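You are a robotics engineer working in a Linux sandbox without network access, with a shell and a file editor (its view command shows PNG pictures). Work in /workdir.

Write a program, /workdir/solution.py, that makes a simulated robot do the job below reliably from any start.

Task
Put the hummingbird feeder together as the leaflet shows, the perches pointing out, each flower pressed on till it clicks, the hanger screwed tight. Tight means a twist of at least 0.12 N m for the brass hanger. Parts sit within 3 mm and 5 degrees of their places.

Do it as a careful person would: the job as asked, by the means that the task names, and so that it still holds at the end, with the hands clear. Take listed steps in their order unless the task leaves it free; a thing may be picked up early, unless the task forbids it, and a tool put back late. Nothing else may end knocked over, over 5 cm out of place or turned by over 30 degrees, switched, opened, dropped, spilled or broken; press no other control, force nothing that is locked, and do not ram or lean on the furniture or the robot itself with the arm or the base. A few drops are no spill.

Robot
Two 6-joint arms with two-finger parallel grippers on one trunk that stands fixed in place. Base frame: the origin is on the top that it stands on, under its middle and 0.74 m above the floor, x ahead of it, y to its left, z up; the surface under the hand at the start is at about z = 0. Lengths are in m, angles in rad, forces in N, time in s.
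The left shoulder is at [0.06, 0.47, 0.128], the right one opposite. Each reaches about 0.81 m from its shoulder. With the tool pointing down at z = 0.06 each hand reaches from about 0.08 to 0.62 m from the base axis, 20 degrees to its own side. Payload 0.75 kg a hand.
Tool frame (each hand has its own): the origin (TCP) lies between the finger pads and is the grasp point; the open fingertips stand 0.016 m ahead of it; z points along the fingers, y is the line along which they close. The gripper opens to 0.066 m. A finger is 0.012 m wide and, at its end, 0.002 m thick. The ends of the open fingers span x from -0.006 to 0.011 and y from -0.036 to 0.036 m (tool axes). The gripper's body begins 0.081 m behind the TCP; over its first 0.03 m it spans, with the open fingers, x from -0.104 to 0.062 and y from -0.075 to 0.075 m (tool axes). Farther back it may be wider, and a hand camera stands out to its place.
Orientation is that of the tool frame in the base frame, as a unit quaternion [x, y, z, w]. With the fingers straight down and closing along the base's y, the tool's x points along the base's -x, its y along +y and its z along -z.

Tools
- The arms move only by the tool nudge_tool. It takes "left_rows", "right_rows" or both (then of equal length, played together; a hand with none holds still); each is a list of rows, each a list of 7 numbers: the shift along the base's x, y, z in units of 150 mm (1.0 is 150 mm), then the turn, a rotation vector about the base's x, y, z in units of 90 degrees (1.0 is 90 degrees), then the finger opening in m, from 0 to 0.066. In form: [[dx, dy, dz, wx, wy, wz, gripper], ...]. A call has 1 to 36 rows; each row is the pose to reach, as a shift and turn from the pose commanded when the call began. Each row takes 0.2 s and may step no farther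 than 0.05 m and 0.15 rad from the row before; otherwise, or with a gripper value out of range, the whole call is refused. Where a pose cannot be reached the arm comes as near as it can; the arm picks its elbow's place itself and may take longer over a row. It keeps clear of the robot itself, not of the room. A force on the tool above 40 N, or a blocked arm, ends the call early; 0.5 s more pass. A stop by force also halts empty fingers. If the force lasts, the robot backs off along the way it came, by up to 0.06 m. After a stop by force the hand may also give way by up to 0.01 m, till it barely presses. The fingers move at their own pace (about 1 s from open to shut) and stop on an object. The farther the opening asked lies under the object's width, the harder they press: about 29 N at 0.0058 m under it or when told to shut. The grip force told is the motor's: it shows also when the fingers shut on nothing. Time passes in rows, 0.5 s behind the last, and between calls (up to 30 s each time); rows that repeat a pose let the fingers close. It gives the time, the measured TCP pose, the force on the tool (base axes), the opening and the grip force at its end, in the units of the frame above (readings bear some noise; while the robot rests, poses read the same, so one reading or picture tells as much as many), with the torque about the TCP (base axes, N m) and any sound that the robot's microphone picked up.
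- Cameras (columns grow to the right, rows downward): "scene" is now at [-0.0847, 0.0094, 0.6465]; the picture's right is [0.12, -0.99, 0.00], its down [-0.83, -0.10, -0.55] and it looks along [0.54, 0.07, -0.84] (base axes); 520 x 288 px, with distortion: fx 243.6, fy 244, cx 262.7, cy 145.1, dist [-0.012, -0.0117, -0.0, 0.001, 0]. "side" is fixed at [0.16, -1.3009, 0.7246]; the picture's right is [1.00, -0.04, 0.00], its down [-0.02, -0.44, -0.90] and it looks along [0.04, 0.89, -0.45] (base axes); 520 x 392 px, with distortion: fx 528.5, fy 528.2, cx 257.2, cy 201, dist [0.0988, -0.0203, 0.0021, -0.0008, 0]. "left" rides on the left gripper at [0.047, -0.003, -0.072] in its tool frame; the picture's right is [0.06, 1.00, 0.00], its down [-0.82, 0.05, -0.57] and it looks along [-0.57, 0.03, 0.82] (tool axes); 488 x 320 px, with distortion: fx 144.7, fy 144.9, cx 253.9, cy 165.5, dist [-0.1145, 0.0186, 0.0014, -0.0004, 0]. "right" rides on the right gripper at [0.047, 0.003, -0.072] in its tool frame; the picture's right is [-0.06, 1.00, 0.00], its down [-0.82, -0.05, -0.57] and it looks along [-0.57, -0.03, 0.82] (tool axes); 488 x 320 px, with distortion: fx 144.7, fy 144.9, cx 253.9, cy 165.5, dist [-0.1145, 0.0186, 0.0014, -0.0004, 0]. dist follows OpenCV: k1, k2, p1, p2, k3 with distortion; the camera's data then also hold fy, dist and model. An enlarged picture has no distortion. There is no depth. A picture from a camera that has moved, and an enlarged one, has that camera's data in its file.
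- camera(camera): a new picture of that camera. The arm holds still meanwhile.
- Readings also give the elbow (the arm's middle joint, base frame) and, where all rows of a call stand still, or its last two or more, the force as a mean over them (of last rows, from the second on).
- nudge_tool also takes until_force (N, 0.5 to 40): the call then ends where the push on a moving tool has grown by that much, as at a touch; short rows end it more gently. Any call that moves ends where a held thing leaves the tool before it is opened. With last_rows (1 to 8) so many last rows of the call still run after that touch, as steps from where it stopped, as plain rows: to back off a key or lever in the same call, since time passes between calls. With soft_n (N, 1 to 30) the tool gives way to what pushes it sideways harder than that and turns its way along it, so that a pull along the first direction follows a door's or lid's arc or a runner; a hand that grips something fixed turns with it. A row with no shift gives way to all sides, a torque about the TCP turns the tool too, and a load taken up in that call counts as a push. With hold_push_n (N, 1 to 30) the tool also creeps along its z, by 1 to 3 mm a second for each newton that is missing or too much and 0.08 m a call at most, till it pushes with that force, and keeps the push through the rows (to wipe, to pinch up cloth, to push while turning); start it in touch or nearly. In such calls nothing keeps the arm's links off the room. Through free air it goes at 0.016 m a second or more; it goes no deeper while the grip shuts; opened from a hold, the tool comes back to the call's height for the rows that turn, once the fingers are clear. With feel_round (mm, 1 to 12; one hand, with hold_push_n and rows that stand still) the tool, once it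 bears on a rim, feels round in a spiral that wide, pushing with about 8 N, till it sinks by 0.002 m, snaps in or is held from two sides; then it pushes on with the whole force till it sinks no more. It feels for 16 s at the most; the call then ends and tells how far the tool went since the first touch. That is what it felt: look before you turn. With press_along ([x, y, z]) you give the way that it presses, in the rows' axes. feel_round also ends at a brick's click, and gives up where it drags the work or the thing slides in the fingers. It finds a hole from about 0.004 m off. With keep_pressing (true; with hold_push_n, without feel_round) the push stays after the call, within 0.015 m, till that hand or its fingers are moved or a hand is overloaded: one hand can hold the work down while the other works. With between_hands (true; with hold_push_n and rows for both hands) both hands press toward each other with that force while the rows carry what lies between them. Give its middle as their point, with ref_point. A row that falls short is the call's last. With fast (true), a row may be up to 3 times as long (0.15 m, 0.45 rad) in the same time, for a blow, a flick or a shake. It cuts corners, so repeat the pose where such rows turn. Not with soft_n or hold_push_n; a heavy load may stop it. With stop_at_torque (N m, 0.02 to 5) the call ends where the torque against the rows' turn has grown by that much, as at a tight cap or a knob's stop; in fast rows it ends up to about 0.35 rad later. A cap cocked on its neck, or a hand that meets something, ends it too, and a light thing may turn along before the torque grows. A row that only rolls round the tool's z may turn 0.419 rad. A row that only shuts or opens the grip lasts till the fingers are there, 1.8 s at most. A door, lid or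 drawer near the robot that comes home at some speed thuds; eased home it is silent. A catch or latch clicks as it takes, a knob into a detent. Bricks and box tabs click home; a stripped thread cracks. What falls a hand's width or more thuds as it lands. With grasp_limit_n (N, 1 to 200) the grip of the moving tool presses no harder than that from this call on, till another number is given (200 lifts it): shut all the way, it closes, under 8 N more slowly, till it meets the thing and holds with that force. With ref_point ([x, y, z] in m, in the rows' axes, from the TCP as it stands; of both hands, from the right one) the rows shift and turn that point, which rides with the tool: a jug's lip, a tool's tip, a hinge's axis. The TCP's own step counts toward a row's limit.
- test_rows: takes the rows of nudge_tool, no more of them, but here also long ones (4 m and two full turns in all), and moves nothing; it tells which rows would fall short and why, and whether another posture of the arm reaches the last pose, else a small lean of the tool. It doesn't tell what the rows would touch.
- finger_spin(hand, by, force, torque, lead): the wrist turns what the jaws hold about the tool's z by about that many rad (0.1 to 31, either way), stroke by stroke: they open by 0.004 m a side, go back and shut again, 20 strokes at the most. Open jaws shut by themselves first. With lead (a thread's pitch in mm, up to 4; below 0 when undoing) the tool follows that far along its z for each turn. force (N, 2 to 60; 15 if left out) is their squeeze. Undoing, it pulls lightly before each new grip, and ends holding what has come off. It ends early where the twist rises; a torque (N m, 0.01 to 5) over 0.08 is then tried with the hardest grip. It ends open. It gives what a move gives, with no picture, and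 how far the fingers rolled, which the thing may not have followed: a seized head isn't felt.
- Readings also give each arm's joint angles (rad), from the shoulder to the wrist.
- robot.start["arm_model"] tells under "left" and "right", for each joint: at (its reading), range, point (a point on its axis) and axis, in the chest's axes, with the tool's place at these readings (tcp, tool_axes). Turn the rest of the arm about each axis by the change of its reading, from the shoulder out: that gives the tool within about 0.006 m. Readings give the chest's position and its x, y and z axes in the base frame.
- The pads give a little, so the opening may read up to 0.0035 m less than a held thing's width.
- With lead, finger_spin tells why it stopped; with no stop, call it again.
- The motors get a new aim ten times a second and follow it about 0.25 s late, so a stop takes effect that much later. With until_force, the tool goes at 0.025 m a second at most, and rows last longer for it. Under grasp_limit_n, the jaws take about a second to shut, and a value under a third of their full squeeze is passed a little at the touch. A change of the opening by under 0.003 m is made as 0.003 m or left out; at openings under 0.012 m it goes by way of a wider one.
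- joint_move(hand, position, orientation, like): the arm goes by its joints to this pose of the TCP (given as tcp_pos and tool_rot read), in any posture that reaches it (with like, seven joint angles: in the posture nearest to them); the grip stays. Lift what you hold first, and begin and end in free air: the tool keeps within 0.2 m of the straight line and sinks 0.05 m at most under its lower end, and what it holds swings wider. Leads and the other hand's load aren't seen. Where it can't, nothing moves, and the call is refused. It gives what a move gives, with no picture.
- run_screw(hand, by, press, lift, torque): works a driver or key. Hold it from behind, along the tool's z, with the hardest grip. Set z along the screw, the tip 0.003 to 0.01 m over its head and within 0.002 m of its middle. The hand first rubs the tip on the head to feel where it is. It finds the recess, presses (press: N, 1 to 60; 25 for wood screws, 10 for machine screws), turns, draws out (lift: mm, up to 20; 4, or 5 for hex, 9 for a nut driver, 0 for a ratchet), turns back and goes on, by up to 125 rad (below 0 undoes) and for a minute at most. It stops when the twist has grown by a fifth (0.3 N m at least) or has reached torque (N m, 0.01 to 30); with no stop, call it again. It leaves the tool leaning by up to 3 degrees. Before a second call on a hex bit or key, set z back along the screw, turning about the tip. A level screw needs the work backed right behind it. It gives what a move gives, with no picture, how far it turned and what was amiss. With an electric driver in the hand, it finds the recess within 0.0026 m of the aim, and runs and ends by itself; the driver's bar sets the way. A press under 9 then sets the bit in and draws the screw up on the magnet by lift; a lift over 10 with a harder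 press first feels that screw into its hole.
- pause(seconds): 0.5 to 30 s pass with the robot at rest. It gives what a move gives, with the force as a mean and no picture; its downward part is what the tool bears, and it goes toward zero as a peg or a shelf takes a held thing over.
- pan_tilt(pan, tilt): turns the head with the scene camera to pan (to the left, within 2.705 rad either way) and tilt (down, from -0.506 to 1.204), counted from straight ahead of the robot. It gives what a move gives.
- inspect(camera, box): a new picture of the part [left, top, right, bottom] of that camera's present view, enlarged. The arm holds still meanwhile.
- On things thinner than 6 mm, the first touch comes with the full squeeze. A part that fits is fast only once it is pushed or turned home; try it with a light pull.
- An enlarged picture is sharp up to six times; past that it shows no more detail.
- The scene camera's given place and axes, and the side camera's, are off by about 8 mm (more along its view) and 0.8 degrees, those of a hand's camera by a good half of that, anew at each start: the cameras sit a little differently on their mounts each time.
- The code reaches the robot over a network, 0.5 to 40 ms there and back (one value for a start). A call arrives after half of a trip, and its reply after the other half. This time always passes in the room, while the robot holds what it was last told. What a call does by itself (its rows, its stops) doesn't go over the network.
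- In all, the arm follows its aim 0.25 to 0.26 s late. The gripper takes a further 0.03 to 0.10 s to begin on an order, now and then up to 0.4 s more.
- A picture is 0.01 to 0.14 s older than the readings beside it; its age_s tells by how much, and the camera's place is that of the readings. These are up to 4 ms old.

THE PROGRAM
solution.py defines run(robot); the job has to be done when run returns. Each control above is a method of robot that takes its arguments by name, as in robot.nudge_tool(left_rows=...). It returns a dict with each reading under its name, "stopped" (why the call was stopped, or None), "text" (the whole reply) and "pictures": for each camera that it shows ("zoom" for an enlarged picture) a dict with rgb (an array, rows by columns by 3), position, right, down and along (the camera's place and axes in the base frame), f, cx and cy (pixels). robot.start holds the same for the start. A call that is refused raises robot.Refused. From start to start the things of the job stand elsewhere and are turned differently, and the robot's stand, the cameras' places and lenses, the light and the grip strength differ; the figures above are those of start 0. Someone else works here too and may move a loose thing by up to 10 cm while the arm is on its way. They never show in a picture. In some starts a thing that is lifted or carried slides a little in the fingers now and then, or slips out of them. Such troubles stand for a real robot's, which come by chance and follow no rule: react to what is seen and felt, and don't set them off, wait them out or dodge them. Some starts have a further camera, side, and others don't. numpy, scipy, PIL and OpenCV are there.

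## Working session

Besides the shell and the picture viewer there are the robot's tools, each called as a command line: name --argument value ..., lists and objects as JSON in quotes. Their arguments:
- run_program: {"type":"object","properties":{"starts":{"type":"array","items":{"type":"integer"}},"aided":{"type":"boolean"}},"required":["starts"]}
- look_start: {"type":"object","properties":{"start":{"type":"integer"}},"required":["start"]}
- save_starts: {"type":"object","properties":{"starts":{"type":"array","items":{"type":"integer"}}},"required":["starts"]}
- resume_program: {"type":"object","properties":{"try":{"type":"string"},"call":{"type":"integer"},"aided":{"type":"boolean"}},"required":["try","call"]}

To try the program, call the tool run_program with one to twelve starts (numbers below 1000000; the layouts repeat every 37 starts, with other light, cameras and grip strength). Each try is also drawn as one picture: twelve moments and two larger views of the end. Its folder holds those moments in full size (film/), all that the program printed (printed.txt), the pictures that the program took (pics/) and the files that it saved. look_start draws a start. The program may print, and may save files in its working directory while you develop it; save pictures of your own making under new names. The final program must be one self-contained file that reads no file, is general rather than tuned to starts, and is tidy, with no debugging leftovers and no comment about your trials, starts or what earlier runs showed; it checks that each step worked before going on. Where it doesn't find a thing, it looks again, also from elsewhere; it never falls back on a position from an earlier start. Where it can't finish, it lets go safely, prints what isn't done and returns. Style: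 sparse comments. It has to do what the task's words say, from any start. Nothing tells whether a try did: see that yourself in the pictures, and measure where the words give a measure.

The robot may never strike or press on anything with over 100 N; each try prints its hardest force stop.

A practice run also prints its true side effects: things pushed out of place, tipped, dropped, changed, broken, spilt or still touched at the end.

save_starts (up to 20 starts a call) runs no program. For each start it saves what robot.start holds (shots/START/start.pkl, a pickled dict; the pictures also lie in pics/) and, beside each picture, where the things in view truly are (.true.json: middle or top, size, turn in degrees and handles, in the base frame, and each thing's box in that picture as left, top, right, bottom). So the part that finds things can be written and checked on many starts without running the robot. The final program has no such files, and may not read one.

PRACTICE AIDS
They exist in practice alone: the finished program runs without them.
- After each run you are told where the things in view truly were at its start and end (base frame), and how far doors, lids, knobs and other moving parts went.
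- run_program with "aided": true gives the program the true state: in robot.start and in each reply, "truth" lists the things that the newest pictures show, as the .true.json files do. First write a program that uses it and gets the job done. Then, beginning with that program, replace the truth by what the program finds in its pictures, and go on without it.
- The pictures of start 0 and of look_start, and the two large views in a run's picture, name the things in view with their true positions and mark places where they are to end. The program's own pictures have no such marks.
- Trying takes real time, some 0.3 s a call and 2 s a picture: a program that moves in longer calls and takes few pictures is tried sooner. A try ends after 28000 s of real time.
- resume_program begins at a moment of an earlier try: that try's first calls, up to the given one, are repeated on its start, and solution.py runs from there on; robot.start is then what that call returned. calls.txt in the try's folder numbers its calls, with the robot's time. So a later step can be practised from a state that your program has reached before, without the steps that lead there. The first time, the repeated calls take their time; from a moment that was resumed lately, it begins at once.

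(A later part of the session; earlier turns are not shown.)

```bash
cd /workdir && wc -l src/*.py && cat src/j_job.py
```

```text
  234 src/a_geo.py
   87 src/b_chain.py
   78 src/c_picture.py
  170 src/d_fit.py
  123 src/e_parts.py
  291 src/f_arm.py
  198 src/g_sight.py
   68 src/h_calibrate.py
  182 src/i_plan.py
  581 src/j_job.py
   10 src/z_run.py
 2022 total
class Job:
    def __init__(self, robot):
        self.robot, self.arms = robot, [Arm(robot, "left"), Arm(robot, "right")]
        self.basin, self.placed = None, []
        self.leads, self.blanks, self.fumbles = [], [], []
        self.troubles, self.unsure = 0, None
        self.site, self.moves, self.asides = None, 0, 0
        self.hanger_free, self.silent = False, 0
        self.mishaps = (Trouble, robot.Refused, ValueError, cv2.error)

    # What is known of the feeder.

    def feeder(self, loose=()):
        """The model of all that is together, but for the kinds named."""
        model = BASIN.model
        for kind, goal in self.placed:
            model = model if kind in loose else model.plus(kind.model, goal)
        return model

    def mounted(self, kinds, basin):
        return [(kind.model, basin @ goal) for kind, goal in self.placed if kind in kinds]

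    def solid(self, base=BASIN.points):
        parts = [apply(goal, kind.bounds.points() if kind is HANGER else kind.points) for kind, goal in self.placed]
        return NOTHING if self.basin is None else apply(self.basin, np.vstack([base] + parts))

    def tall(self):
        P = self.solid()
        return P[P[:, 2] > 32][::2]

    def free_seats(self, kind):
        taken = [goal[:3, 3] for other, goal in self.placed if other is kind]
        return [seat for seat in kind.seats if all(norm(seat[:3, 3] - p) > 20 for p in taken)]

    def missing(self):
        return [kind for kind in STEPS if self.free_seats(kind)]

    def snaps(self):
        return sum(arm.snaps for arm in self.arms)

    def use(self, arm):
        for other in self.arms:
            if other is not arm:
                other.park(self.tall())
        return arm

    def arm_for(self, point):
        arms = sorted((arm for arm in self.arms if arm.known), key=lambda arm: norm(flat(point) - arm.shoulder))
        change = self.troubles % 3 == 2 and norm(flat(point) - arms[-1].shoulder) < 540
        return self.use(arms[-1] if change else arms[0])

    # Looking.

    def fit_feeder(self, pic, at=None):
        """The basin's fit in a picture, near its known pose or about a point."""
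        model = self.feeder([GASKET])
        if at is None:
            return follow_basin(pic.behind(*self.mounted([GASKET], self.basin)), model, self.basin)
        return search_basin(pic, model, at, 0 if self.basin is None else bearing(self.basin[:, 0]))

    def feeder_spots(self, top):
        return top.spots(BASIN if self.free_seats(COVER) else COVER, 3)

    def scene_picture(self, P):
        return enlarged(self.robot, "scene", self.eye, self.eye.pixels(P))

    def survey(self):
        """Look over the table with the arms out of the way."""
        self.use(None)
        self.pics = [self.scene_picture([(x + a, y + b, 15) for a in (0, 260) for b in (0, 520)])
                     for x in (20, 250) for y in (-500, 0)]
        self.top, self.seen = TopView(self.pics, *TABLE), self.basin
        for at in self.feeder_spots(self.top) + ([] if self.basin is None else [apply(self.basin, BASIN.mark)]):
            fit = self.fit_feeder(self.scene_picture(ball(at, 140)), at)
            if fit.score > 0.5:
                self.seen = fit.W
                if self.basin is None or norm(flat(fit.W[:3, 3] - self.basin[:3, 3])) > 30:
                    self.basin = pose(flat(fit.W[:3, 3]), rot(Z * bearing(fit.W[:, 0])))
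                return

    def sweep(self):
        """Pictures of the table from the hands' cameras, for what the head cannot see."""
        for x, y in ((150, 290), (380, 300), (300, 60), (380, -200), (150, -230)):
            at = np.array([x, y, 15.0])
            arm = self.arm_for(at)
            arm.opening = 66
            arm.travel(arm.facing(at, 340, bearing(arm.shoulder - at)), self.tall())
            yield arm.picture(ball(at, 190)), at

    def loose_spots(self, kind, pics, low, high, basin):
        alike = [other for other in STEPS if {other.colour, kind.colour} in ({kind.colour}, {"yellow", "brass"})]
        rod = [(BASIN.model, basin)] if kind.colour in ("yellow", "brass") and self.free_seats(COVER) else []
        return TopView([pic.behind(*self.mounted(alike, basin), *rod) for pic in pics], low, high).spots(kind)

    def places(self, kind):
        """Where to look for a loose part: first where one was seen, then anew, then from elsewhere."""
        def fresh(spots):
            return [at for at in spots if all(other is not kind or norm(at - p) > 14 for other, p in self.blanks)]

        while self.leads:
            yield self.leads.pop(0)
        self.survey()
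        self.leads = fresh(self.loose_spots(kind, self.pics, *TABLE, self.seen))
        self.leads.sort(key=lambda at: sum(norm(flat(at - T[:3, 3])) < 30 for T in self.fumbles) // 2
                        + (norm(flat(at - self.seen[:3, 3])) < 115))
        while self.leads:
            yield self.leads.pop(0)
        for pic, at in self.sweep():
            yield from fresh(self.loose_spots(kind, [pic], at - 210, at + 210, self.basin))[:3]
        self.blanks = []

    def study(self, arm, kind, at):
        """A close look at a place. Gives the fit of a part of this kind, or None."""
        arm.opening, reach = 66, kind.radius + 45
        arm.travel(arm.facing(at, 185 + 0.8 * kind.radius, bearing(arm.shoulder - at)), self.tall())
        pic = arm.picture(ball(at, reach))
        spots = self.loose_spots(kind, [pic], at - reach - 20, at + reach + 20, self.basin)
        for spot in sorted(spots[:3], key=lambda spot: norm(spot - at))[:2]:
            on_feeder = norm(flat(spot - self.basin[:3, 3])) < 110
            guessed = guesses(pic, kind, spot, (5, 22, 38, 60) if on_feeder else (5,))
            if guessed:
                other = self.second_look(arm, pic, apply(guessed[0][0], kind.mark), kind.radius + 22)
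                fit = identify([pic, other], kind, guessed)
                if fit is not None and all(norm(apply(W, kind.mark) - apply(fit.W, kind.mark)) > 13
                                           for _, W in self.mounted([kind], self.basin)):
                    return fit

    def second_look(self, arm, pic, point, radius):
        """Another picture of a point, from well to one side of the first."""
        sight = pic.place[:3, 3] - point
        for yaw, tilt in ((0, 28), (50, 22), (-50, 22), (0, -33), (100, 15), (-100, 15), (0, 45), (60, -30), (-60, -30)):
            T = arm.facing(point, norm(sight), camera_side(pic.tool) + yaw * DEG, tilt * DEG)
            apart = angle(sight, (T @ arm.mount)[:3, 3] - point)
            if apart > 22 * DEG and arm.lowest(T) > 44 and arm.room(T, self.tall()) > 12 and arm.admits(T):
                arm.travel(T, self.tall())
                break
        return arm.picture(ball(point, radius))

    def find(self, kind):
        for at in self.places(kind):
            arm = self.arm_for(at)
            fit = self.study(arm, kind, at)
            if fit is not None:
                return arm, fit
            self.blanks.append((kind, at))
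        raise Trouble(f"no {kind.name} is in sight")

    def locate(self, arm, pic):
        """Take the basin's pose from a picture; if it is not there, search in a wider one."""
        fit = self.fit_feeder(pic)
        if fit.score < 0.6:
            middle = apply(self.basin, BASIN.mark)
            wide = arm.picture(ball(middle, 240)).behind(*pic.hidden[1:2] if arm.load else ())
            spots = self.feeder_spots(TopView([wide], middle - 220, middle + 220))
            fit = max([fit] + [self.fit_feeder(wide, at) for at in [middle] + spots[:2]], key=worth)
            if fit.score < 0.6:
                raise Trouble("the basin is not where it was")
        self.basin = fit.W
        return fit

    def check_load(self, arm):
        load = arm.load
        if abs(arm.gap - load.hold.width + 1) > 4:
            raise Trouble(f"the {load.kind.name} has left the fingers")
        pic = arm.picture(ball(apply(arm.tool @ load.H, load.kind.mark), min(load.kind.radius, 76) + 4))
        fit = fit_load(pic, load)
        if fit.score < 0.55:
            raise Trouble(f"the {load.kind.name} sits badly in the fingers")
        load.H = inv(pic.tool) @ fit.W

    def seat_of(self, kind, W, seats):
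        """The pose on one of these seats that a part has, in the basin's axes, or None."""
        for seat in seats:
            off = difference(self.basin @ seat, W)
            spin = wrap(bearing((inv(self.basin @ seat) @ W)[:, 0]), 2 * np.pi / kind.spins) if kind.spins < 5 else 0
            lean = angle(W[:3, 2], self.basin[:3, 2])
            level = off[2] + kind.radius * lean < 5.5 if kind.wide else lean < 8 * DEG
            if norm(off[:2]) < 2.8 and abs(off[2]) < 5 and abs(spin) < 3.6 * DEG and level:
                return seat @ turn(Z * bearing((inv(self.basin @ seat) @ W)[:, 0]))

    def inspect(self, arm, kind, goal, turned=0):
        """Look at a seat. Gives the pose of the part on it, or None."""
        point = apply(self.basin @ goal, kind.mark)
        arm.opening = 66
        arm.travel(arm.facing(point, 150 + 0.8 * kind.radius, camera_side(arm.tool) + turned * DEG), self.tall())
        pic = arm.picture(ball(point, kind.radius + 40))
        self.locate(arm, pic.behind((kind.model, self.basin @ goal)))
        fit = max((follow_part(pic.behind((self.feeder(), self.basin)), kind, self.basin @ goal @ turn(Z * a * DEG))
                   for a in range(0, 180, 30 if kind is HANGER else 180)), key=worth)
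        seat = min(kind.seats, key=lambda seat: norm(seat[:3, 3] - goal[:3, 3]))
        return self.seat_of(kind, fit.W, [seat]) if fit.score > 0.55 else None

    def confirm(self, kind, arm=None):
        """Count the part on the seat last worked on, if it sits well. Else that is the next place to look at."""
        goal, snaps = self.unsure
        point = apply(self.basin @ goal, kind.mark)
        if arm is None or kind is HANGER or kind is FLOWER and self.snaps() == snaps:
            arm = self.arm_for(point)
        found = self.inspect(arm, kind, goal)
        for _ in range(2):
            if found is not None and kind is FLOWER and self.snaps() == snaps and not self.press_flower(arm, found):
                found = self.inspect(arm, kind, goal)
        if found is not None and kind is HANGER:
            self.tighten(arm, found)
        self.unsure = None
        if found is None:
            print(f"No {kind.name} sits well on the seat.")
            self.leads = [point]
            return False
        self.placed.append((kind, found))
        self.leads = self.leads if self.free_seats(kind) else []
        self.silent += kind is FLOWER and self.snaps() == snaps
        return True

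    # Handling.

    def choose(self, arm, kind, fit, aims):
        """The best grasp that serves the first aim that any grasp serves, and that aim."""
        ranked = ranked_grasps(arm, self.top, fit.pics[0], kind, fit.W)
        solid, barred = self.solid(NOTHING) if kind is BASIN else self.solid(), []

        def like(T, others, degrees):
            return sum(norm(T[:3, 3] - V[:3, 3]) < 15 and norm(twist(T, V)[3:]) < degrees * DEG for V in others)

        ranked.sort(key=lambda entry: entry[0] + 2 * like(entry[2].tool(fit.W), self.fumbles, 22))
        for aim in aims:
            serves = {}
            for _, number, grasp in ranked:
                T = grasp.tool(fit.W)
                if serves.get(number) is False or like(T, barred, 14) or arm.joints_for(T) is None:
                    continue
                arm.opening = grasp.opening
                if number not in serves:
                    serves[number] = aim(arm, grasp) is not None
                if serves[number] and gripper(grasp.opening).distance(apply(inv(T), solid)) > 0.5:
                    if np.isfinite(arm.strain(backed(T, grasp.stand_off()), 3)) and arm.admits(backed(T, grasp.stand_off()), T):
                        return grasp, aim
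                    barred.append(T)
        raise Trouble(f"there is no way to take the {kind.name}")

    def pick(self, arm, grasp, W):
        kind, T = grasp.kind, grasp.tool(W)
        self.fumbles.append(T)
        arm.opening, back = grasp.opening, grasp.stand_off()
        arm.travel(backed(T, back), np.vstack([self.tall(), apply(W, kind.points[::4])]))
        pic = arm.picture(ball(apply(W, kind.mark), kind.radius + 8))
        fit = self.fit_feeder(pic) if kind is BASIN else follow_part(pic, kind, W)
        if fit.score < 0.5:
            raise Trouble(f"the {kind.name} is not where it was")
        if kind is not PERCH:
            moved = pose(fit.W[:3, 3], align(W[:3, 2], fit.W[:3, 2]) @ W[:3, :3])
            grasp = Grasp(kind, grasp.hold, grasp.H @ inv(moved) @ fit.W)
        T = grasp.tool(fit.W)
        arm.move(arm.within_reach(backed(T, back - 9)), backed(T, 14), step=20)
        arm.settle(backed(T, 14), 0.8, 3)
        arm.move(T, step=5, free=False)
        if arm.miss(T) @ T[:3, 2] > 2:
            arm.move(backed(T, -1), free=False)
            if arm.miss(T) @ T[:3, 2] > grasp.hold.depth + 1.5:
                raise Trouble(f"the fingers do not get round the {kind.name}")
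            arm.send([arm.q])
        arm.grip(0)
        if abs(arm.gap - grasp.hold.width + 1) > 3.5:
            raise Trouble(f"the fingers did not get the {kind.name}")
        slid = apply(inv(arm.tool) @ fit.W, grasp.point) - grasp.hold.pads
        grasp.H = pose(slid * [1, 0, 1]) @ grasp.H
        arm.load = grasp
        arm.move(raised(arm.tool, 26), step=9, free=False)
        self.fumbles.pop()

    def unhand(self, arm, opening):
        """Stop pressing first, or the hand would drop as it opens."""
        arm.send([arm.q])
        arm.opening, arm.load = min(66, opening), None
        arm.send([arm.q] * (2 + int((opening - arm.gap) / 12)))

    def release(self, arm, back=38, spread=10):
        self.unhand(arm, arm.gap + spread)
        arm.move(arm.within_reach(backed(arm.tool, back)), step=13, free=False)

    def touch_down(self, arm, T):
        """Lower the load till the table bears it, and let go."""
        arm.move(raised(T, 8), step=15)
        for height in range(2, -14, -3):
            arm.move(raised(T, height), free=False, step=3)
            if -arm.miss(T)[2] - height > 3:
                break
        W = arm.tool @ arm.load.H
        self.release(arm)
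        return W

    def standing(self, arm, grasp, upright=True):
        return set_down_pose(arm, self.top, grasp, free_spot(arm, self.top, self.basin), self.solid(), upright)

    def lying(self, arm, grasp):
        return self.standing(arm, grasp, False)

    def put_aside(self, arm, aims):
        kind = arm.load.kind
        T = next((T for T in (aim(arm, arm.load) for aim in aims) if T is not None), None)
        if T is None:
            raise Trouble(f"there is no place to put the {kind.name} down")
        arm.travel(raised(T, 30), self.tall())
        self.leads.insert(0, flat(apply(self.touch_down(arm, T), kind.mark)) + 15 * Z)
        self.asides += 1
        if self.asides > 2:
            self.site, self.asides, self.troubles = None, 0, self.troubles + 1

    def goal_for(self, arm, grasp, slack=9):
        return placement(arm, grasp, self.basin, self.free_seats(grasp.kind), self.solid(), slack)

    def vantage(self, arm, T):
        """A pose near T from which the camera sees the seat and the feeder past the load."""
        kind, hover, back = arm.load.kind, raised(T, arm.load.kind.clear), -heading(camera_side(T))
        mouth, best = apply(T @ arm.load.H, Z * (kind.entry + 2)), (-1, hover)
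        for shift in [back * d for d in (0, 25, 50, 90, 140)] + [np.cross(back, Z) * d for d in (110, -110, 190, -190)]:
            V = pose(shift) @ hover
            if arm.room(V, self.tall()) > 8 and np.isfinite(arm.strain(V)):
                pic = arm.view(copy.copy(arm.lens), V).behind((kind.model, V @ arm.load.H))
                seen = min(Outline(pic, self.feeder(), self.basin).share, 0.45) + 0.3 * pic.clear(mouth[None])[0]
                if seen - norm(shift) / 900 > best[0] and arm.admits(V):
                    best = (seen - norm(shift) / 900, V)
        return best[1]

    def lower(self, arm, T, gate, feel):
        """Whether the load goes down past a height over T at which it may catch."""
        def caught():
            return -arm.miss(T)[2] > gate - 3

        arm.move(raised(T, gate + 3.5), step=12)
        arm.settle(raised(T, gate + 3.5), 0.5)
        arm.move(raised(T, gate - 2.5), step=2, free=False)
        arm.move(raised(T, gate - 6), step=2, free=False)
        if caught() and arm.force[2] < 6:
            arm.move(raised(T, gate - 9), step=2, free=False)
        if caught() and feel:
            arm.feel()
        return not caught() and norm(flat(arm.miss(T))) < 5.5

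    def seat(self, arm, T):
        """Push the load home. From here on it is never lifted unseen, for it may have snapped fast."""
        kind, arm.load = arm.load.kind, None
        if kind is GASKET:
            # Drawn against the near wall, its far side drops in and the outer finger gets past the rim.
            out = unit(flat(T[:3, 3] - self.basin[:3, 3]))
            for by, height in ((4.5, 4), (4.5, -0.5), (2, -1)):
                arm.move(pose(out * by + Z * height) @ T, step=2, free=False)
            return
        for height in (*np.arange(1, -arm.miss(T)[2] - 2, 6)[::-1], -3):
            arm.move(raised(T, height), step=3, free=False)
            if -arm.miss(T)[2] > height + 7:
                break
        for force in (8, 13):
            if -arm.miss(T)[2] > 2:
                arm.press(force)

    def press_flower(self, arm, goal):
        """Bear on the flower's top with the fingertips till it snaps."""
        top, snaps = apply(self.basin @ goal, 22 * Z), arm.snaps
        poses = (downward(top, bearing(top - self.basin[:3, 3]) + yaw * DEG) @ pose(-TIPS) for yaw in (0, 180, 30, -30))
        T = min((arm.within_reach(raised(T, 30), top) for T in poses), key=lambda T: angle(T[:3, 2], -Z) + arm.strain(T) / 4)
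        T = pose(top - apply(T, TIPS)) @ T
        arm.opening = 16
        arm.travel(raised(T, 25), self.tall())
        arm.move(raised(T, 6), step=10)
        arm.settle(raised(T, 6), 1.0, 3)
        arm.move(raised(T, -3), step=3, free=False)
        for force in (8, 14, 19, 23, 27, 30):
            if arm.snaps == snaps and arm.force[2] < 36:
                arm.press(force)
        self.release(arm)
        return arm.snaps > snaps

    def tighten(self, arm, goal):
        """Turn the hanger by its ring till it is tight. The fingertips bear on its knob, which holds the feeder still."""
        def above(height, roll):
            p = apply(self.basin, goal[:3, 3] * Z + height * Z) + TIPS[2] * Z
            q = arm.joints_for(downward(p, bearing(arm.shoulder - p)))
            if q is None:
                raise Trouble("the hanger is out of reach")
            return arm.chain.forward(np.r_[q[:5], sense * roll] + arm.offsets)

        def first_roll(ring, loose):
            """Closing jaws turn a ring that stands askew, so they may meet it askew only while it is loose."""
            lead = (ring - bearing(above(20, -2.85)[:, 0])) % np.pi
            return -2.85 + (np.pi - lead + 0.1) * (lead > (1.15 if loose else 0.15))

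        def stroke(first, step):
            """The wrist's angle at which the hanger held against it, or None."""
            for to in [first, *np.linspace(first, 2.85, int((2.85 - first) / step) + 2)]:
                twists.append(arm.roll(sense * to, 18))
                idle = np.clip(max(twists[:10]), 0.08, 0.16)
                if twists[-1] > idle + 0.2 or min(twists[-5:]) > idle + 0.12:
                    return to

        sense, twists, held = -np.sign(arm.chain.links(arm.q)[2][5, 2]), [], None
        roll, arm.opening = first_roll(bearing((self.basin @ goal)[:, 0]), False), 46
        arm.travel(above(92, roll), self.tall())
        arm.settle(above(92, roll), 1.5)
        try:
            for count in range(14):
                arm.move(above(23, roll), step=15)
                pic = arm.picture(ball(apply(self.basin, 30 * Z), 95))
                self.locate(arm, pic.behind((HANGER.bounds, self.basin @ goal)))
                arm.settle(above(20, roll), 0.6)
                arm.grip(0)
                arm.move(above(12, roll), step=3, free=False)
                # It counts as tight only if it holds again at once under a fresh grip.
                before, held = held, stroke(roll, 0.36 if held is None else 0.13)
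                for push in (8, 0):
                    arm.roll(arm.q[5] - sense * 0.03, push)
                if before is not None and held is not None and held < roll + 1.3:
                    return
                roll = first_roll(bearing(arm.tool[:, 0]) + 0.3, count < 3 and held is None)
                self.unhand(arm, 46)
                arm.move(above(23, sense * arm.q[5]), step=5, free=False)
            raise Trouble("the hanger does not get tight")
        finally:
            self.unhand(arm, 46)
            arm.move(raised(arm.tool, 85), step=15, free=False)

    def insert(self, arm):
        """Bring the load onto a free seat, still gripped. Gives the tool's pose for that seat."""
        kind = arm.load.kind
        for _ in range(2 if kind is COVER else 4):
            goal = self.goal_for(arm, arm.load, slack=4)
            if goal is None:
                break
            planned = self.basin @ goal @ inv(arm.load.H)
            arm.travel(raised(planned, kind.clear) if kind is COVER else self.vantage(arm, planned), self.tall())
            self.check_load(arm)
            if kind is not COVER:
                near = apply(self.basin, goal[:3, 3] * [0.5, 0.5, 0] + 30 * Z)
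                self.locate(arm, arm.picture(ball(near, 95)).behind((kind.model, arm.tool @ arm.load.H)))
            T = self.basin @ goal @ inv(arm.load.H)
            if norm(twist(planned, T)[:3]) > 15 or norm(twist(planned, T)[3:]) > 8 * DEG:
                continue
            arm.travel(raised(T, kind.clear), self.tall())
            if kind is GASKET:
                arm.settle(raised(T, kind.clear), 1.0, 2)
            if kind is COVER and not self.lower(arm, T, ROD_TOP - goal[2, 3] - 7, feel=False):
                break
            self.unsure = (goal, self.snaps())
            if self.lower(arm, T, kind.entry, feel=kind is not GASKET) or self.snaps() > self.unsure[1]:
                return T
            arm.move(raised(arm.tool, kind.clear + arm.miss(T)[2]), step=9, free=False)
        raise Trouble(f"the {kind.name} does not go onto its seat")

    def fit_one(self):
        """One go at putting the next part on. If it lies badly for that, it is only laid out better."""
        kind = self.missing()[0]
        if self.unsure and not kind.wide:
            self.survey()
            if self.confirm(kind):
                return
        self.unsure = None
        self.site_basin()
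        arm, fit = self.find(kind)
        seated = self.seat_of(kind, fit.W, self.free_seats(kind))
        if seated is not None:
            self.unsure = (seated, self.snaps())
            if self.confirm(kind, arm):
                return
        aside = [self.standing, self.lying]
        aims = [functools.partial(self.goal_for, slack=18), self.goal_for]
        if kind is COVER and norm(flat(fit.W[:3, 3] - self.basin[:3, 3])) < 100:
            aims = []
        elif kind is COVER and not self.review(arm, GASKET):
            # The held cover hides the feeder, so this is also the last look at where that stands.
            return
        grasp, aim = self.choose(arm, kind, fit, aims + aside)
        self.pick(arm, grasp, fit.W)
        if aim in aside:
            self.check_load(arm)
            return self.put_aside(arm, aside)
        self.asides = 0
        self.seat(arm, self.insert(arm))
        self.release(arm, 88 if kind is HANGER else 38, 6 if kind is MOAT else 10)
        self.confirm(kind, arm)

    def recover(self):
        """Put down what a hand still holds and get both hands clear."""
        for arm in self.arms:
            with contextlib.suppress(*self.mishaps):
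                if arm.load and arm.gap > 3:
                    arm.move(arm.within_reach(raised(arm.tool, arm.load.kind.clear)), free=False, step=15)
                    self.put_aside(arm, [self.standing, self.lying])
            with contextlib.suppress(*self.mishaps):
                if arm.load or not arm.parked and arm.lowest(arm.tool) < 130:
                    self.release(arm)

    def persist(self, done, action, tries):
        for _ in range(tries):
            if done():
                return
            try:
                action()
            except self.mishaps as trouble:
                print("Trying again:", trouble)
                self.troubles, self.leads = self.troubles + 1, []
                self.recover()
        if not done():
            raise Trouble("too many attempts have failed")

    # The steps.

    def learn_arm(self):
        """Calibrate one more arm, the nearer to the basin first."""
        if any(arm.known for arm in self.arms):
            self.site_basin()
        self.basin = None
        self.survey()
        if self.basin is None:
            raise Trouble("the basin is not in sight")
        arm = min((arm for arm in self.arms if not arm.known), key=lambda arm: norm(self.basin[:3, 3] - arm.shoulder))
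        self.basin = calibrate(self.use(arm), self.basin)

    def site_basin(self):
        """Carry the basin to a better place, if there is one."""
        stayed = self.site is not None and norm(flat(self.basin[:3, 3] - self.site)) < 25
        if stayed or self.moves == 7 or not self.free_seats(HANGER):
            return
        self.survey()
        rest = TopView([pic.behind(*self.mounted(STEPS, self.seen)) for pic in self.pics], *TABLE)
        site = basin_site(self.arms, rest, self.seen, bool(self.free_seats(PERCH)))
        if site is not None:
            self.moves += 1
            arm, middle = self.arm_for(self.basin[:3, 3]), apply(self.basin, BASIN.mark)
            arm.travel(arm.facing(middle, 260, bearing(arm.shoulder - middle)), self.tall())
            fit = self.locate(arm, arm.picture(ball(middle, 120)))
            grasp, _ = self.choose(arm, BASIN, fit, [lambda arm, grasp: arm.joints_for(raised(site @ inv(grasp.H), 45))])
            self.pick(arm, grasp, fit.W)
            T = site @ inv(arm.load.H)
            arm.move(raised(arm.tool, 12), raised(T, 38), step=20)
            self.basin = self.touch_down(arm, T)
        self.site = self.basin[:3, 3]

    def free_hanger(self):
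        """Lay the hanger elsewhere if it touches a part that is needed before it."""
        arm, fit = self.find(HANGER)
        pic, near = fit.pics[0], (apply(fit.W, HANGER.points)[:, None] + ball(0, 4)).reshape(-1, 3)
        others = np.max([tint(pic, kind.colour) for kind in (PERCH, GASKET, MOAT)], 0)
        if (sample(others, pic.pixels(near)[None, ::3]) > 0.6).mean() > 0.002:
            self.pick(arm, self.choose(arm, HANGER, fit, [self.lying])[0], fit.W)
            self.check_load(arm)
            self.put_aside(arm, [self.lying])
        self.hanger_free = True

    def prepare(self):
        self.use(None)
        self.robot.pan_tilt(pan=0.0, tilt=1.05)
        self.eye = Picture(self.robot.camera(camera="scene")["pictures"]["scene"])
        self.persist(lambda: all(arm.known for arm in self.arms), self.learn_arm, 9)
        with contextlib.suppress(Trouble):
            self.persist(lambda: self.hanger_free, self.free_hanger, 3)

    def assemble(self):
        self.leads = []
        self.persist(lambda: not self.missing(), self.fit_one, 50)

    def review(self, arm, kind):
        """Look at the parts of a kind once more. One that has come off no longer counts."""
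        for entry in [entry for entry in self.placed if entry[0] is kind]:
            self.placed = [other for other in self.placed if other is not entry]
            try:
                if self.inspect(self.use(arm), *entry) is None and self.inspect(arm, *entry, turned=35) is None:
                    print(f"A {kind.name} is off its seat.")
                    entry, self.leads = None, []
            finally:
                self.placed += [entry] if entry else []
        return not self.free_seats(kind)

    def finish(self):
        self.recover()
        for arm in self.arms:
            with contextlib.suppress(*self.mishaps):
                arm.park(self.tall())
        missing = [f"{len(self.free_seats(kind))} {kind.name}" for kind in self.missing()]
        if self.silent:
            missing.append(f"{self.silent} flower not heard to click")
        print("Not done: " + ", ".join(missing) if missing else "Done: the feeder is together and the hanger is tight.")
```

```bash
cd /workdir && cat src/i_plan.py src/z_run.py
```

```text
class Grasp:
    """A part between the jaws. H is its pose in the tool's axes; `skew` is what the closing jaws will turn away."""

    def __init__(self, kind, hold, H, skew=np.eye(4)):
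        self.kind, self.hold, self.H, self.skew = kind, hold, H, skew
        self.point = apply(inv(H), hold.pads)
        self.opening = min(66, round(hold.width + 12))

    def tool(self, W):
        return W @ inv(self.H) @ self.skew

    def stand_off(self):
        """How far back the fingers are well clear of the part."""
        return max(45, 28 - apply(self.H, self.kind.points)[:, 2].min())


@functools.lru_cache(None)
def grips(kind):
    """Tool poses, in a part's axes, in which the hand meets it only at a hold, each with a penalty."""
    found = []
    for hold in kind.holds:
        for side, pitch in itertools.product(hold.sides, range(-168, 181, 12)):
            G = downward(hold.point, side * DEG, pitch * DEG) @ pose(-hold.pads)
            if gripper(hold.width + 2).distance(apply(inv(G), kind.points)) > -0.1:
                found.append((hold, G, hold.sides[side] + abs(pitch) / 30))
    return found


@functools.lru_cache(None)
def probes(gap):
    """Points on the ends of the fingers, and on the rest of the hand."""
    P = gripper(gap).points()
    return P[P[:, 2] > -12][::2], P[(P[:, 2] < -25) & (P[:, 2] > -140)][::9]


def body_cost(arm, top, T, gap):
    """How near the hand comes to the things on the table, to the leaflet behind them and to the robot."""
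    P = apply(T, probes(gap)[1])
    clearance = arm.clearance(T, gap)
    if P[:, 2].min() < 6 or clearance < -4:
        return np.inf
    things = np.clip(sample(top.heights, top.pixels(P)[None])[0] + 10 - P[:, 2], 0, 30).max() / 6
    leaflet = max(0, (P[:, 0] - 0.5 * P[:, 2]).max() - 455) / 15
    return things + leaflet + 2.5 * ramp(clearance, 20, -4)


class Surroundings:
    """The heights of what a picture shows round a part."""

    def __init__(self, pic, kind, W):
        floor = kind.lowest(W)
        self.pic, self.table = pic, floor if floor < 5 else floor - 10 if floor < 15 else 0
        grid = np.stack(np.meshgrid(np.arange(0, pic.width, 2), np.arange(0, pic.height, 2)), -1)
        far = pic.depth(pic.ground(grid, 0), pic.hidden + [(kind.model, W)], 1.8).reshape(grid.shape[:2])
        other = cv2.resize(np.isinf(far).astype(np.float32), (pic.width, pic.height))
        self.heights = self.table + np.maximum(10 * tint(pic, "wood"), 32 * ramp(clutter(pic), 0.3, 0.7)) * other

    def cost(self, T, grasp):
        P = apply(T, np.vstack([probes(gap)[0] for gap in (grasp.opening, grasp.opening - 9)]))
        sunk = np.clip(sample(self.heights, self.pic.pixels(P)[None])[0] + 1 - P[:, 2], 0, 8)
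        return np.sort(sunk)[-16:].mean() / 2.5


def ranked_grasps(arm, top, pic, kind, W):
    """All ways to grip a part where it lies: their costs, their numbers among its grips, and the grasps."""
    around, level = Surroundings(pic, kind, W), bearing(W[:3, :3].T @ Z)
    spins, skews = level + np.arange(24) * 15 * DEG, [(0, 0)]
    if kind is PERCH:
        spins, skews = [0], list(itertools.product((0, -13, 13), (0, -20, 20)))
    elif kind is FLOWER:
        spins = np.r_[spins, (18 + 36 * np.arange(10)) * DEG]
    found = []
    for (number, (hold, G, cost)), spin, skew in itertools.product(enumerate(grips(kind)), spins, skews):
        H = inv(turn(Z * spin) @ G)
        askew = swung(np.eye(4), np.array([skew[0], 0, skew[1]]) * DEG, hold.pads)
        T = W @ inv(H) @ askew
        tilt, roll = angle(T[:3, 2], -Z), abs(T[2, 1])
        short = max(0, around.table + 1.2 - apply(T, corners(round(hold.width)))[:, 2].min()) if tilt < 1 else np.inf
        if short > 0.7 * hold.depth:
            continue
        grasp = Grasp(kind, hold, pose(Z * short / np.cos(tilt)) @ H, askew)
        T = grasp.tool(W)
        cost += tilt / 1.5 + 2 * roll + short / 3 + norm(np.array(skew)) / 16
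        cost += abs(wrap(camera_side(T) - camera_side(arm.tool))) / 8
        if kind is FLOWER:
            cost += abs(wrap(spin / DEG - 18, 36)) / 36
        found.append((cost + around.cost(T, grasp) + body_cost(arm, top, T, grasp.opening), number, grasp))
    return sorted((entry for entry in found if np.isfinite(entry[0])), key=lambda entry: entry[0])


def placement(arm, grasp, basin, seats, solid, slack):
    """The best pose on a free seat, in the basin's axes, for a part in this grasp, or None.

    `slack` is the reach to be kept in hand; below 9 the other margins shrink with it."""
    kind, options, margin = grasp.kind, [], min(slack, 9) / 3
    if kind is HANGER and angle(grasp.H[:3, 2], -Z) > 28 * DEG:
        return None
    for seat, k in itertools.product(seats, range(kind.spins)):
        goal = seat @ turn(Z * 2 * np.pi * k / kind.spins)
        T = basin @ goal @ inv(grasp.H)
        if angle(T[:3, 2], -Z) > 58 * DEG or apply(T, corners(grasp.opening))[:, 2].min() < margin + 1:
            continue
        cost = abs(wrap(camera_side(T) - camera_side(arm.tool))) / 6 + norm(flat(T[:3, 3]) - arm.shoulder) / 150
        options.append((cost - 0.6 * heading(camera_side(T)) @ unit(flat(basin[:3, 3] - T[:3, 3]) + 20 * Z), goal, T))
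    best = (np.inf, None)
    for cost, goal, T in sorted(options, key=lambda option: option[0]):
        if cost < best[0]:
            P = apply(inv(T), solid)
            tips, body = (gripper(round(grasp.hold.width + 3)).distance(P[(P[:, 2] > -12) == end]) for end in (True, False))
            cost += ramp(body, 12, 3) * 2 + arm.strain(raised(T, kind.clear), slack)
            fits = cost < best[0] and tips > margin - 3 and body > margin
            if fits and arm.admits(raised(T, kind.clear), T, spare=3 * margin - 2):
                best = (cost, goal)
    return best[1]


def free_spot(arm, top, basin):
    """A level, empty place where this arm works at ease."""
    wood = tint(top, "wood") > 0.5
    taken = cv2.morphologyEx((clutter(top) > 0.5).astype(np.uint8), cv2.MORPH_OPEN, top.ring(0, 2)) > 0
    wood = cv2.medianBlur(wood.astype(np.uint8), 9) > 0
    room = np.minimum(np.minimum(np.maximum(top.distances(wood), top.distances(~wood)), 55) + 25, top.distances(taken))
    P = flat(top.P)
    for middle in top.spots(GASKET, 1):
        room = np.minimum(room, norm(P - flat(middle)) - 70)
    room = np.min([room, norm(P - flat(basin[:3, 3])) - 135, norm(P) - 150, 450 - P[..., 0], P[..., 0] - 120,
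                   480 - np.abs(P[..., 1])], 0)
    room -= np.maximum(np.abs(norm(P - arm.shoulder) - 330) - 50, 0) / 3
    best = np.unravel_index(room.argmax(), room.shape)
    return P[best] + Z * 10 * wood[best]


def set_down_pose(arm, top, grasp, spot, solid, upright):
    """A tool pose that puts the part down at a spot, upright or on its side with its top toward the arm. Or None."""
    kind, options = grasp.kind, []
    wanted = 0 if upright else 99 if kind is HANGER else 80
    for degrees in range(-48, 57):
        T = downward((0, 0, 0), 0, degrees * DEG)
        T = pose(flat(spot - apply(T @ grasp.H, kind.mark)) + Z * (spot[2] - kind.lowest(T @ grasp.H))) @ T
        lean, P = angle((T @ grasp.H)[:3, 2], Z) / DEG, apply(T, corners(grasp.opening))
        if P[:, 2].min() > spot[2] + 0.5 and P[corners(grasp.opening)[:, 2] < -30, 2].min() > spot[2] + 5:
            options.append((abs(lean - wanted), T))
    off, T = min(options, key=lambda option: option[0], default=(np.inf, None))
    if off > (4 if upright and kind is GUARD else 11):
        return None

    def awkward(T):
        turning = abs(wrap(camera_side(T) - camera_side(arm.tool))) / 6
        facing = camera_side(T) if upright else bearing((T @ grasp.H)[:, 2])
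        astray = abs(wrap(facing - bearing(arm.shoulder - spot))) * (0.25 if upright else 2)
        return body_cost(arm, top, T, grasp.opening) + arm.strain(raised(T, 60)) + turning + astray

    for T in sorted((swung(T, Z * k * 20 * DEG, spot) for k in range(18)), key=awkward)[:6]:
        if gripper(grasp.opening).distance(apply(inv(T), solid)) > 12 and arm.admits(raised(T, 60), T):
            return T


def basin_site(arms, top, seen, bare):
    """A better place for the basin, now at `seen`, with room for its perches and in easy reach of both arms. Or None."""
    beside = norm(flat(top.P - seen[:3, 3]))
    shade = 0 if bare else tint(top, "dark") * (beside < 125)
    taken = (np.maximum(clutter(top), tint(top, "wood")) - shade) * (beside > 62) > 0.5
    room = top.distances(cv2.morphologyEx(taken.astype(np.uint8), cv2.MORPH_OPEN, top.ring(0, 3)) > 0)
    limb = [(0, 0), (35, 0), (30, 30), (62, 0), (50, 50), (68, 25), (68, -25), (85, 20), (85, -20), (100, 0),
            (114, 0), (114, 24), (114, -24)]
    footprint = np.vstack([apply(T, [(x, y, 0) for x, y in limb]) for T in QUARTERS])

    def crowded(W):
        gaps = sample(room, top.pixels(apply(W, footprint))[None])[0]
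        return 3 * ramp(gaps.min(), 22, 4) + (gaps < 4).sum() + 2 * ramp(gaps, 40, 10).mean()

    def awkward(W):
        p = flat(W[:3, 3])
        far = sum(max(0, norm(p - arm.shoulder) - easy) / 35 for arm, easy in zip(arms, (465, 505)))
        wrist = ramp(abs(wrap(bearing(W[:, 0]) - bearing(arms[0].shoulder - p), np.pi / 2)), 25 * DEG, 12 * DEG)
        post = ramp(min(norm(flat(apply(W @ T, 185 * X))) for T in QUARTERS), 125, 70)
        return far + (wrist + 2 * post) * bare

    yaws = bearing(seen[:, 0]) + np.arange(-45, 46, 7.5) * DEG
    best = min((pose([x, y, 0], rot(Z * yaw)) for x in range(180, 350, 10) for y in range(-70, 150, 10) for yaw in yaws),
               key=lambda W: crowded(W) + awkward(W) + difference(seen, W) ** 2 @ [1e-5, 1e-5, 0, 0, 0, 0.1])
    return best if crowded(best) + awkward(best) < crowded(seen) * bare + awkward(seen) - 0.6 else None
def run(robot):
    job = Job(robot)
    try:
        job.prepare()
        job.assemble()
        job.review(job.arms[0], PERCH)
        job.assemble()
    except job.mishaps as trouble:
        print("Giving up:", trouble)
    job.finish()
```

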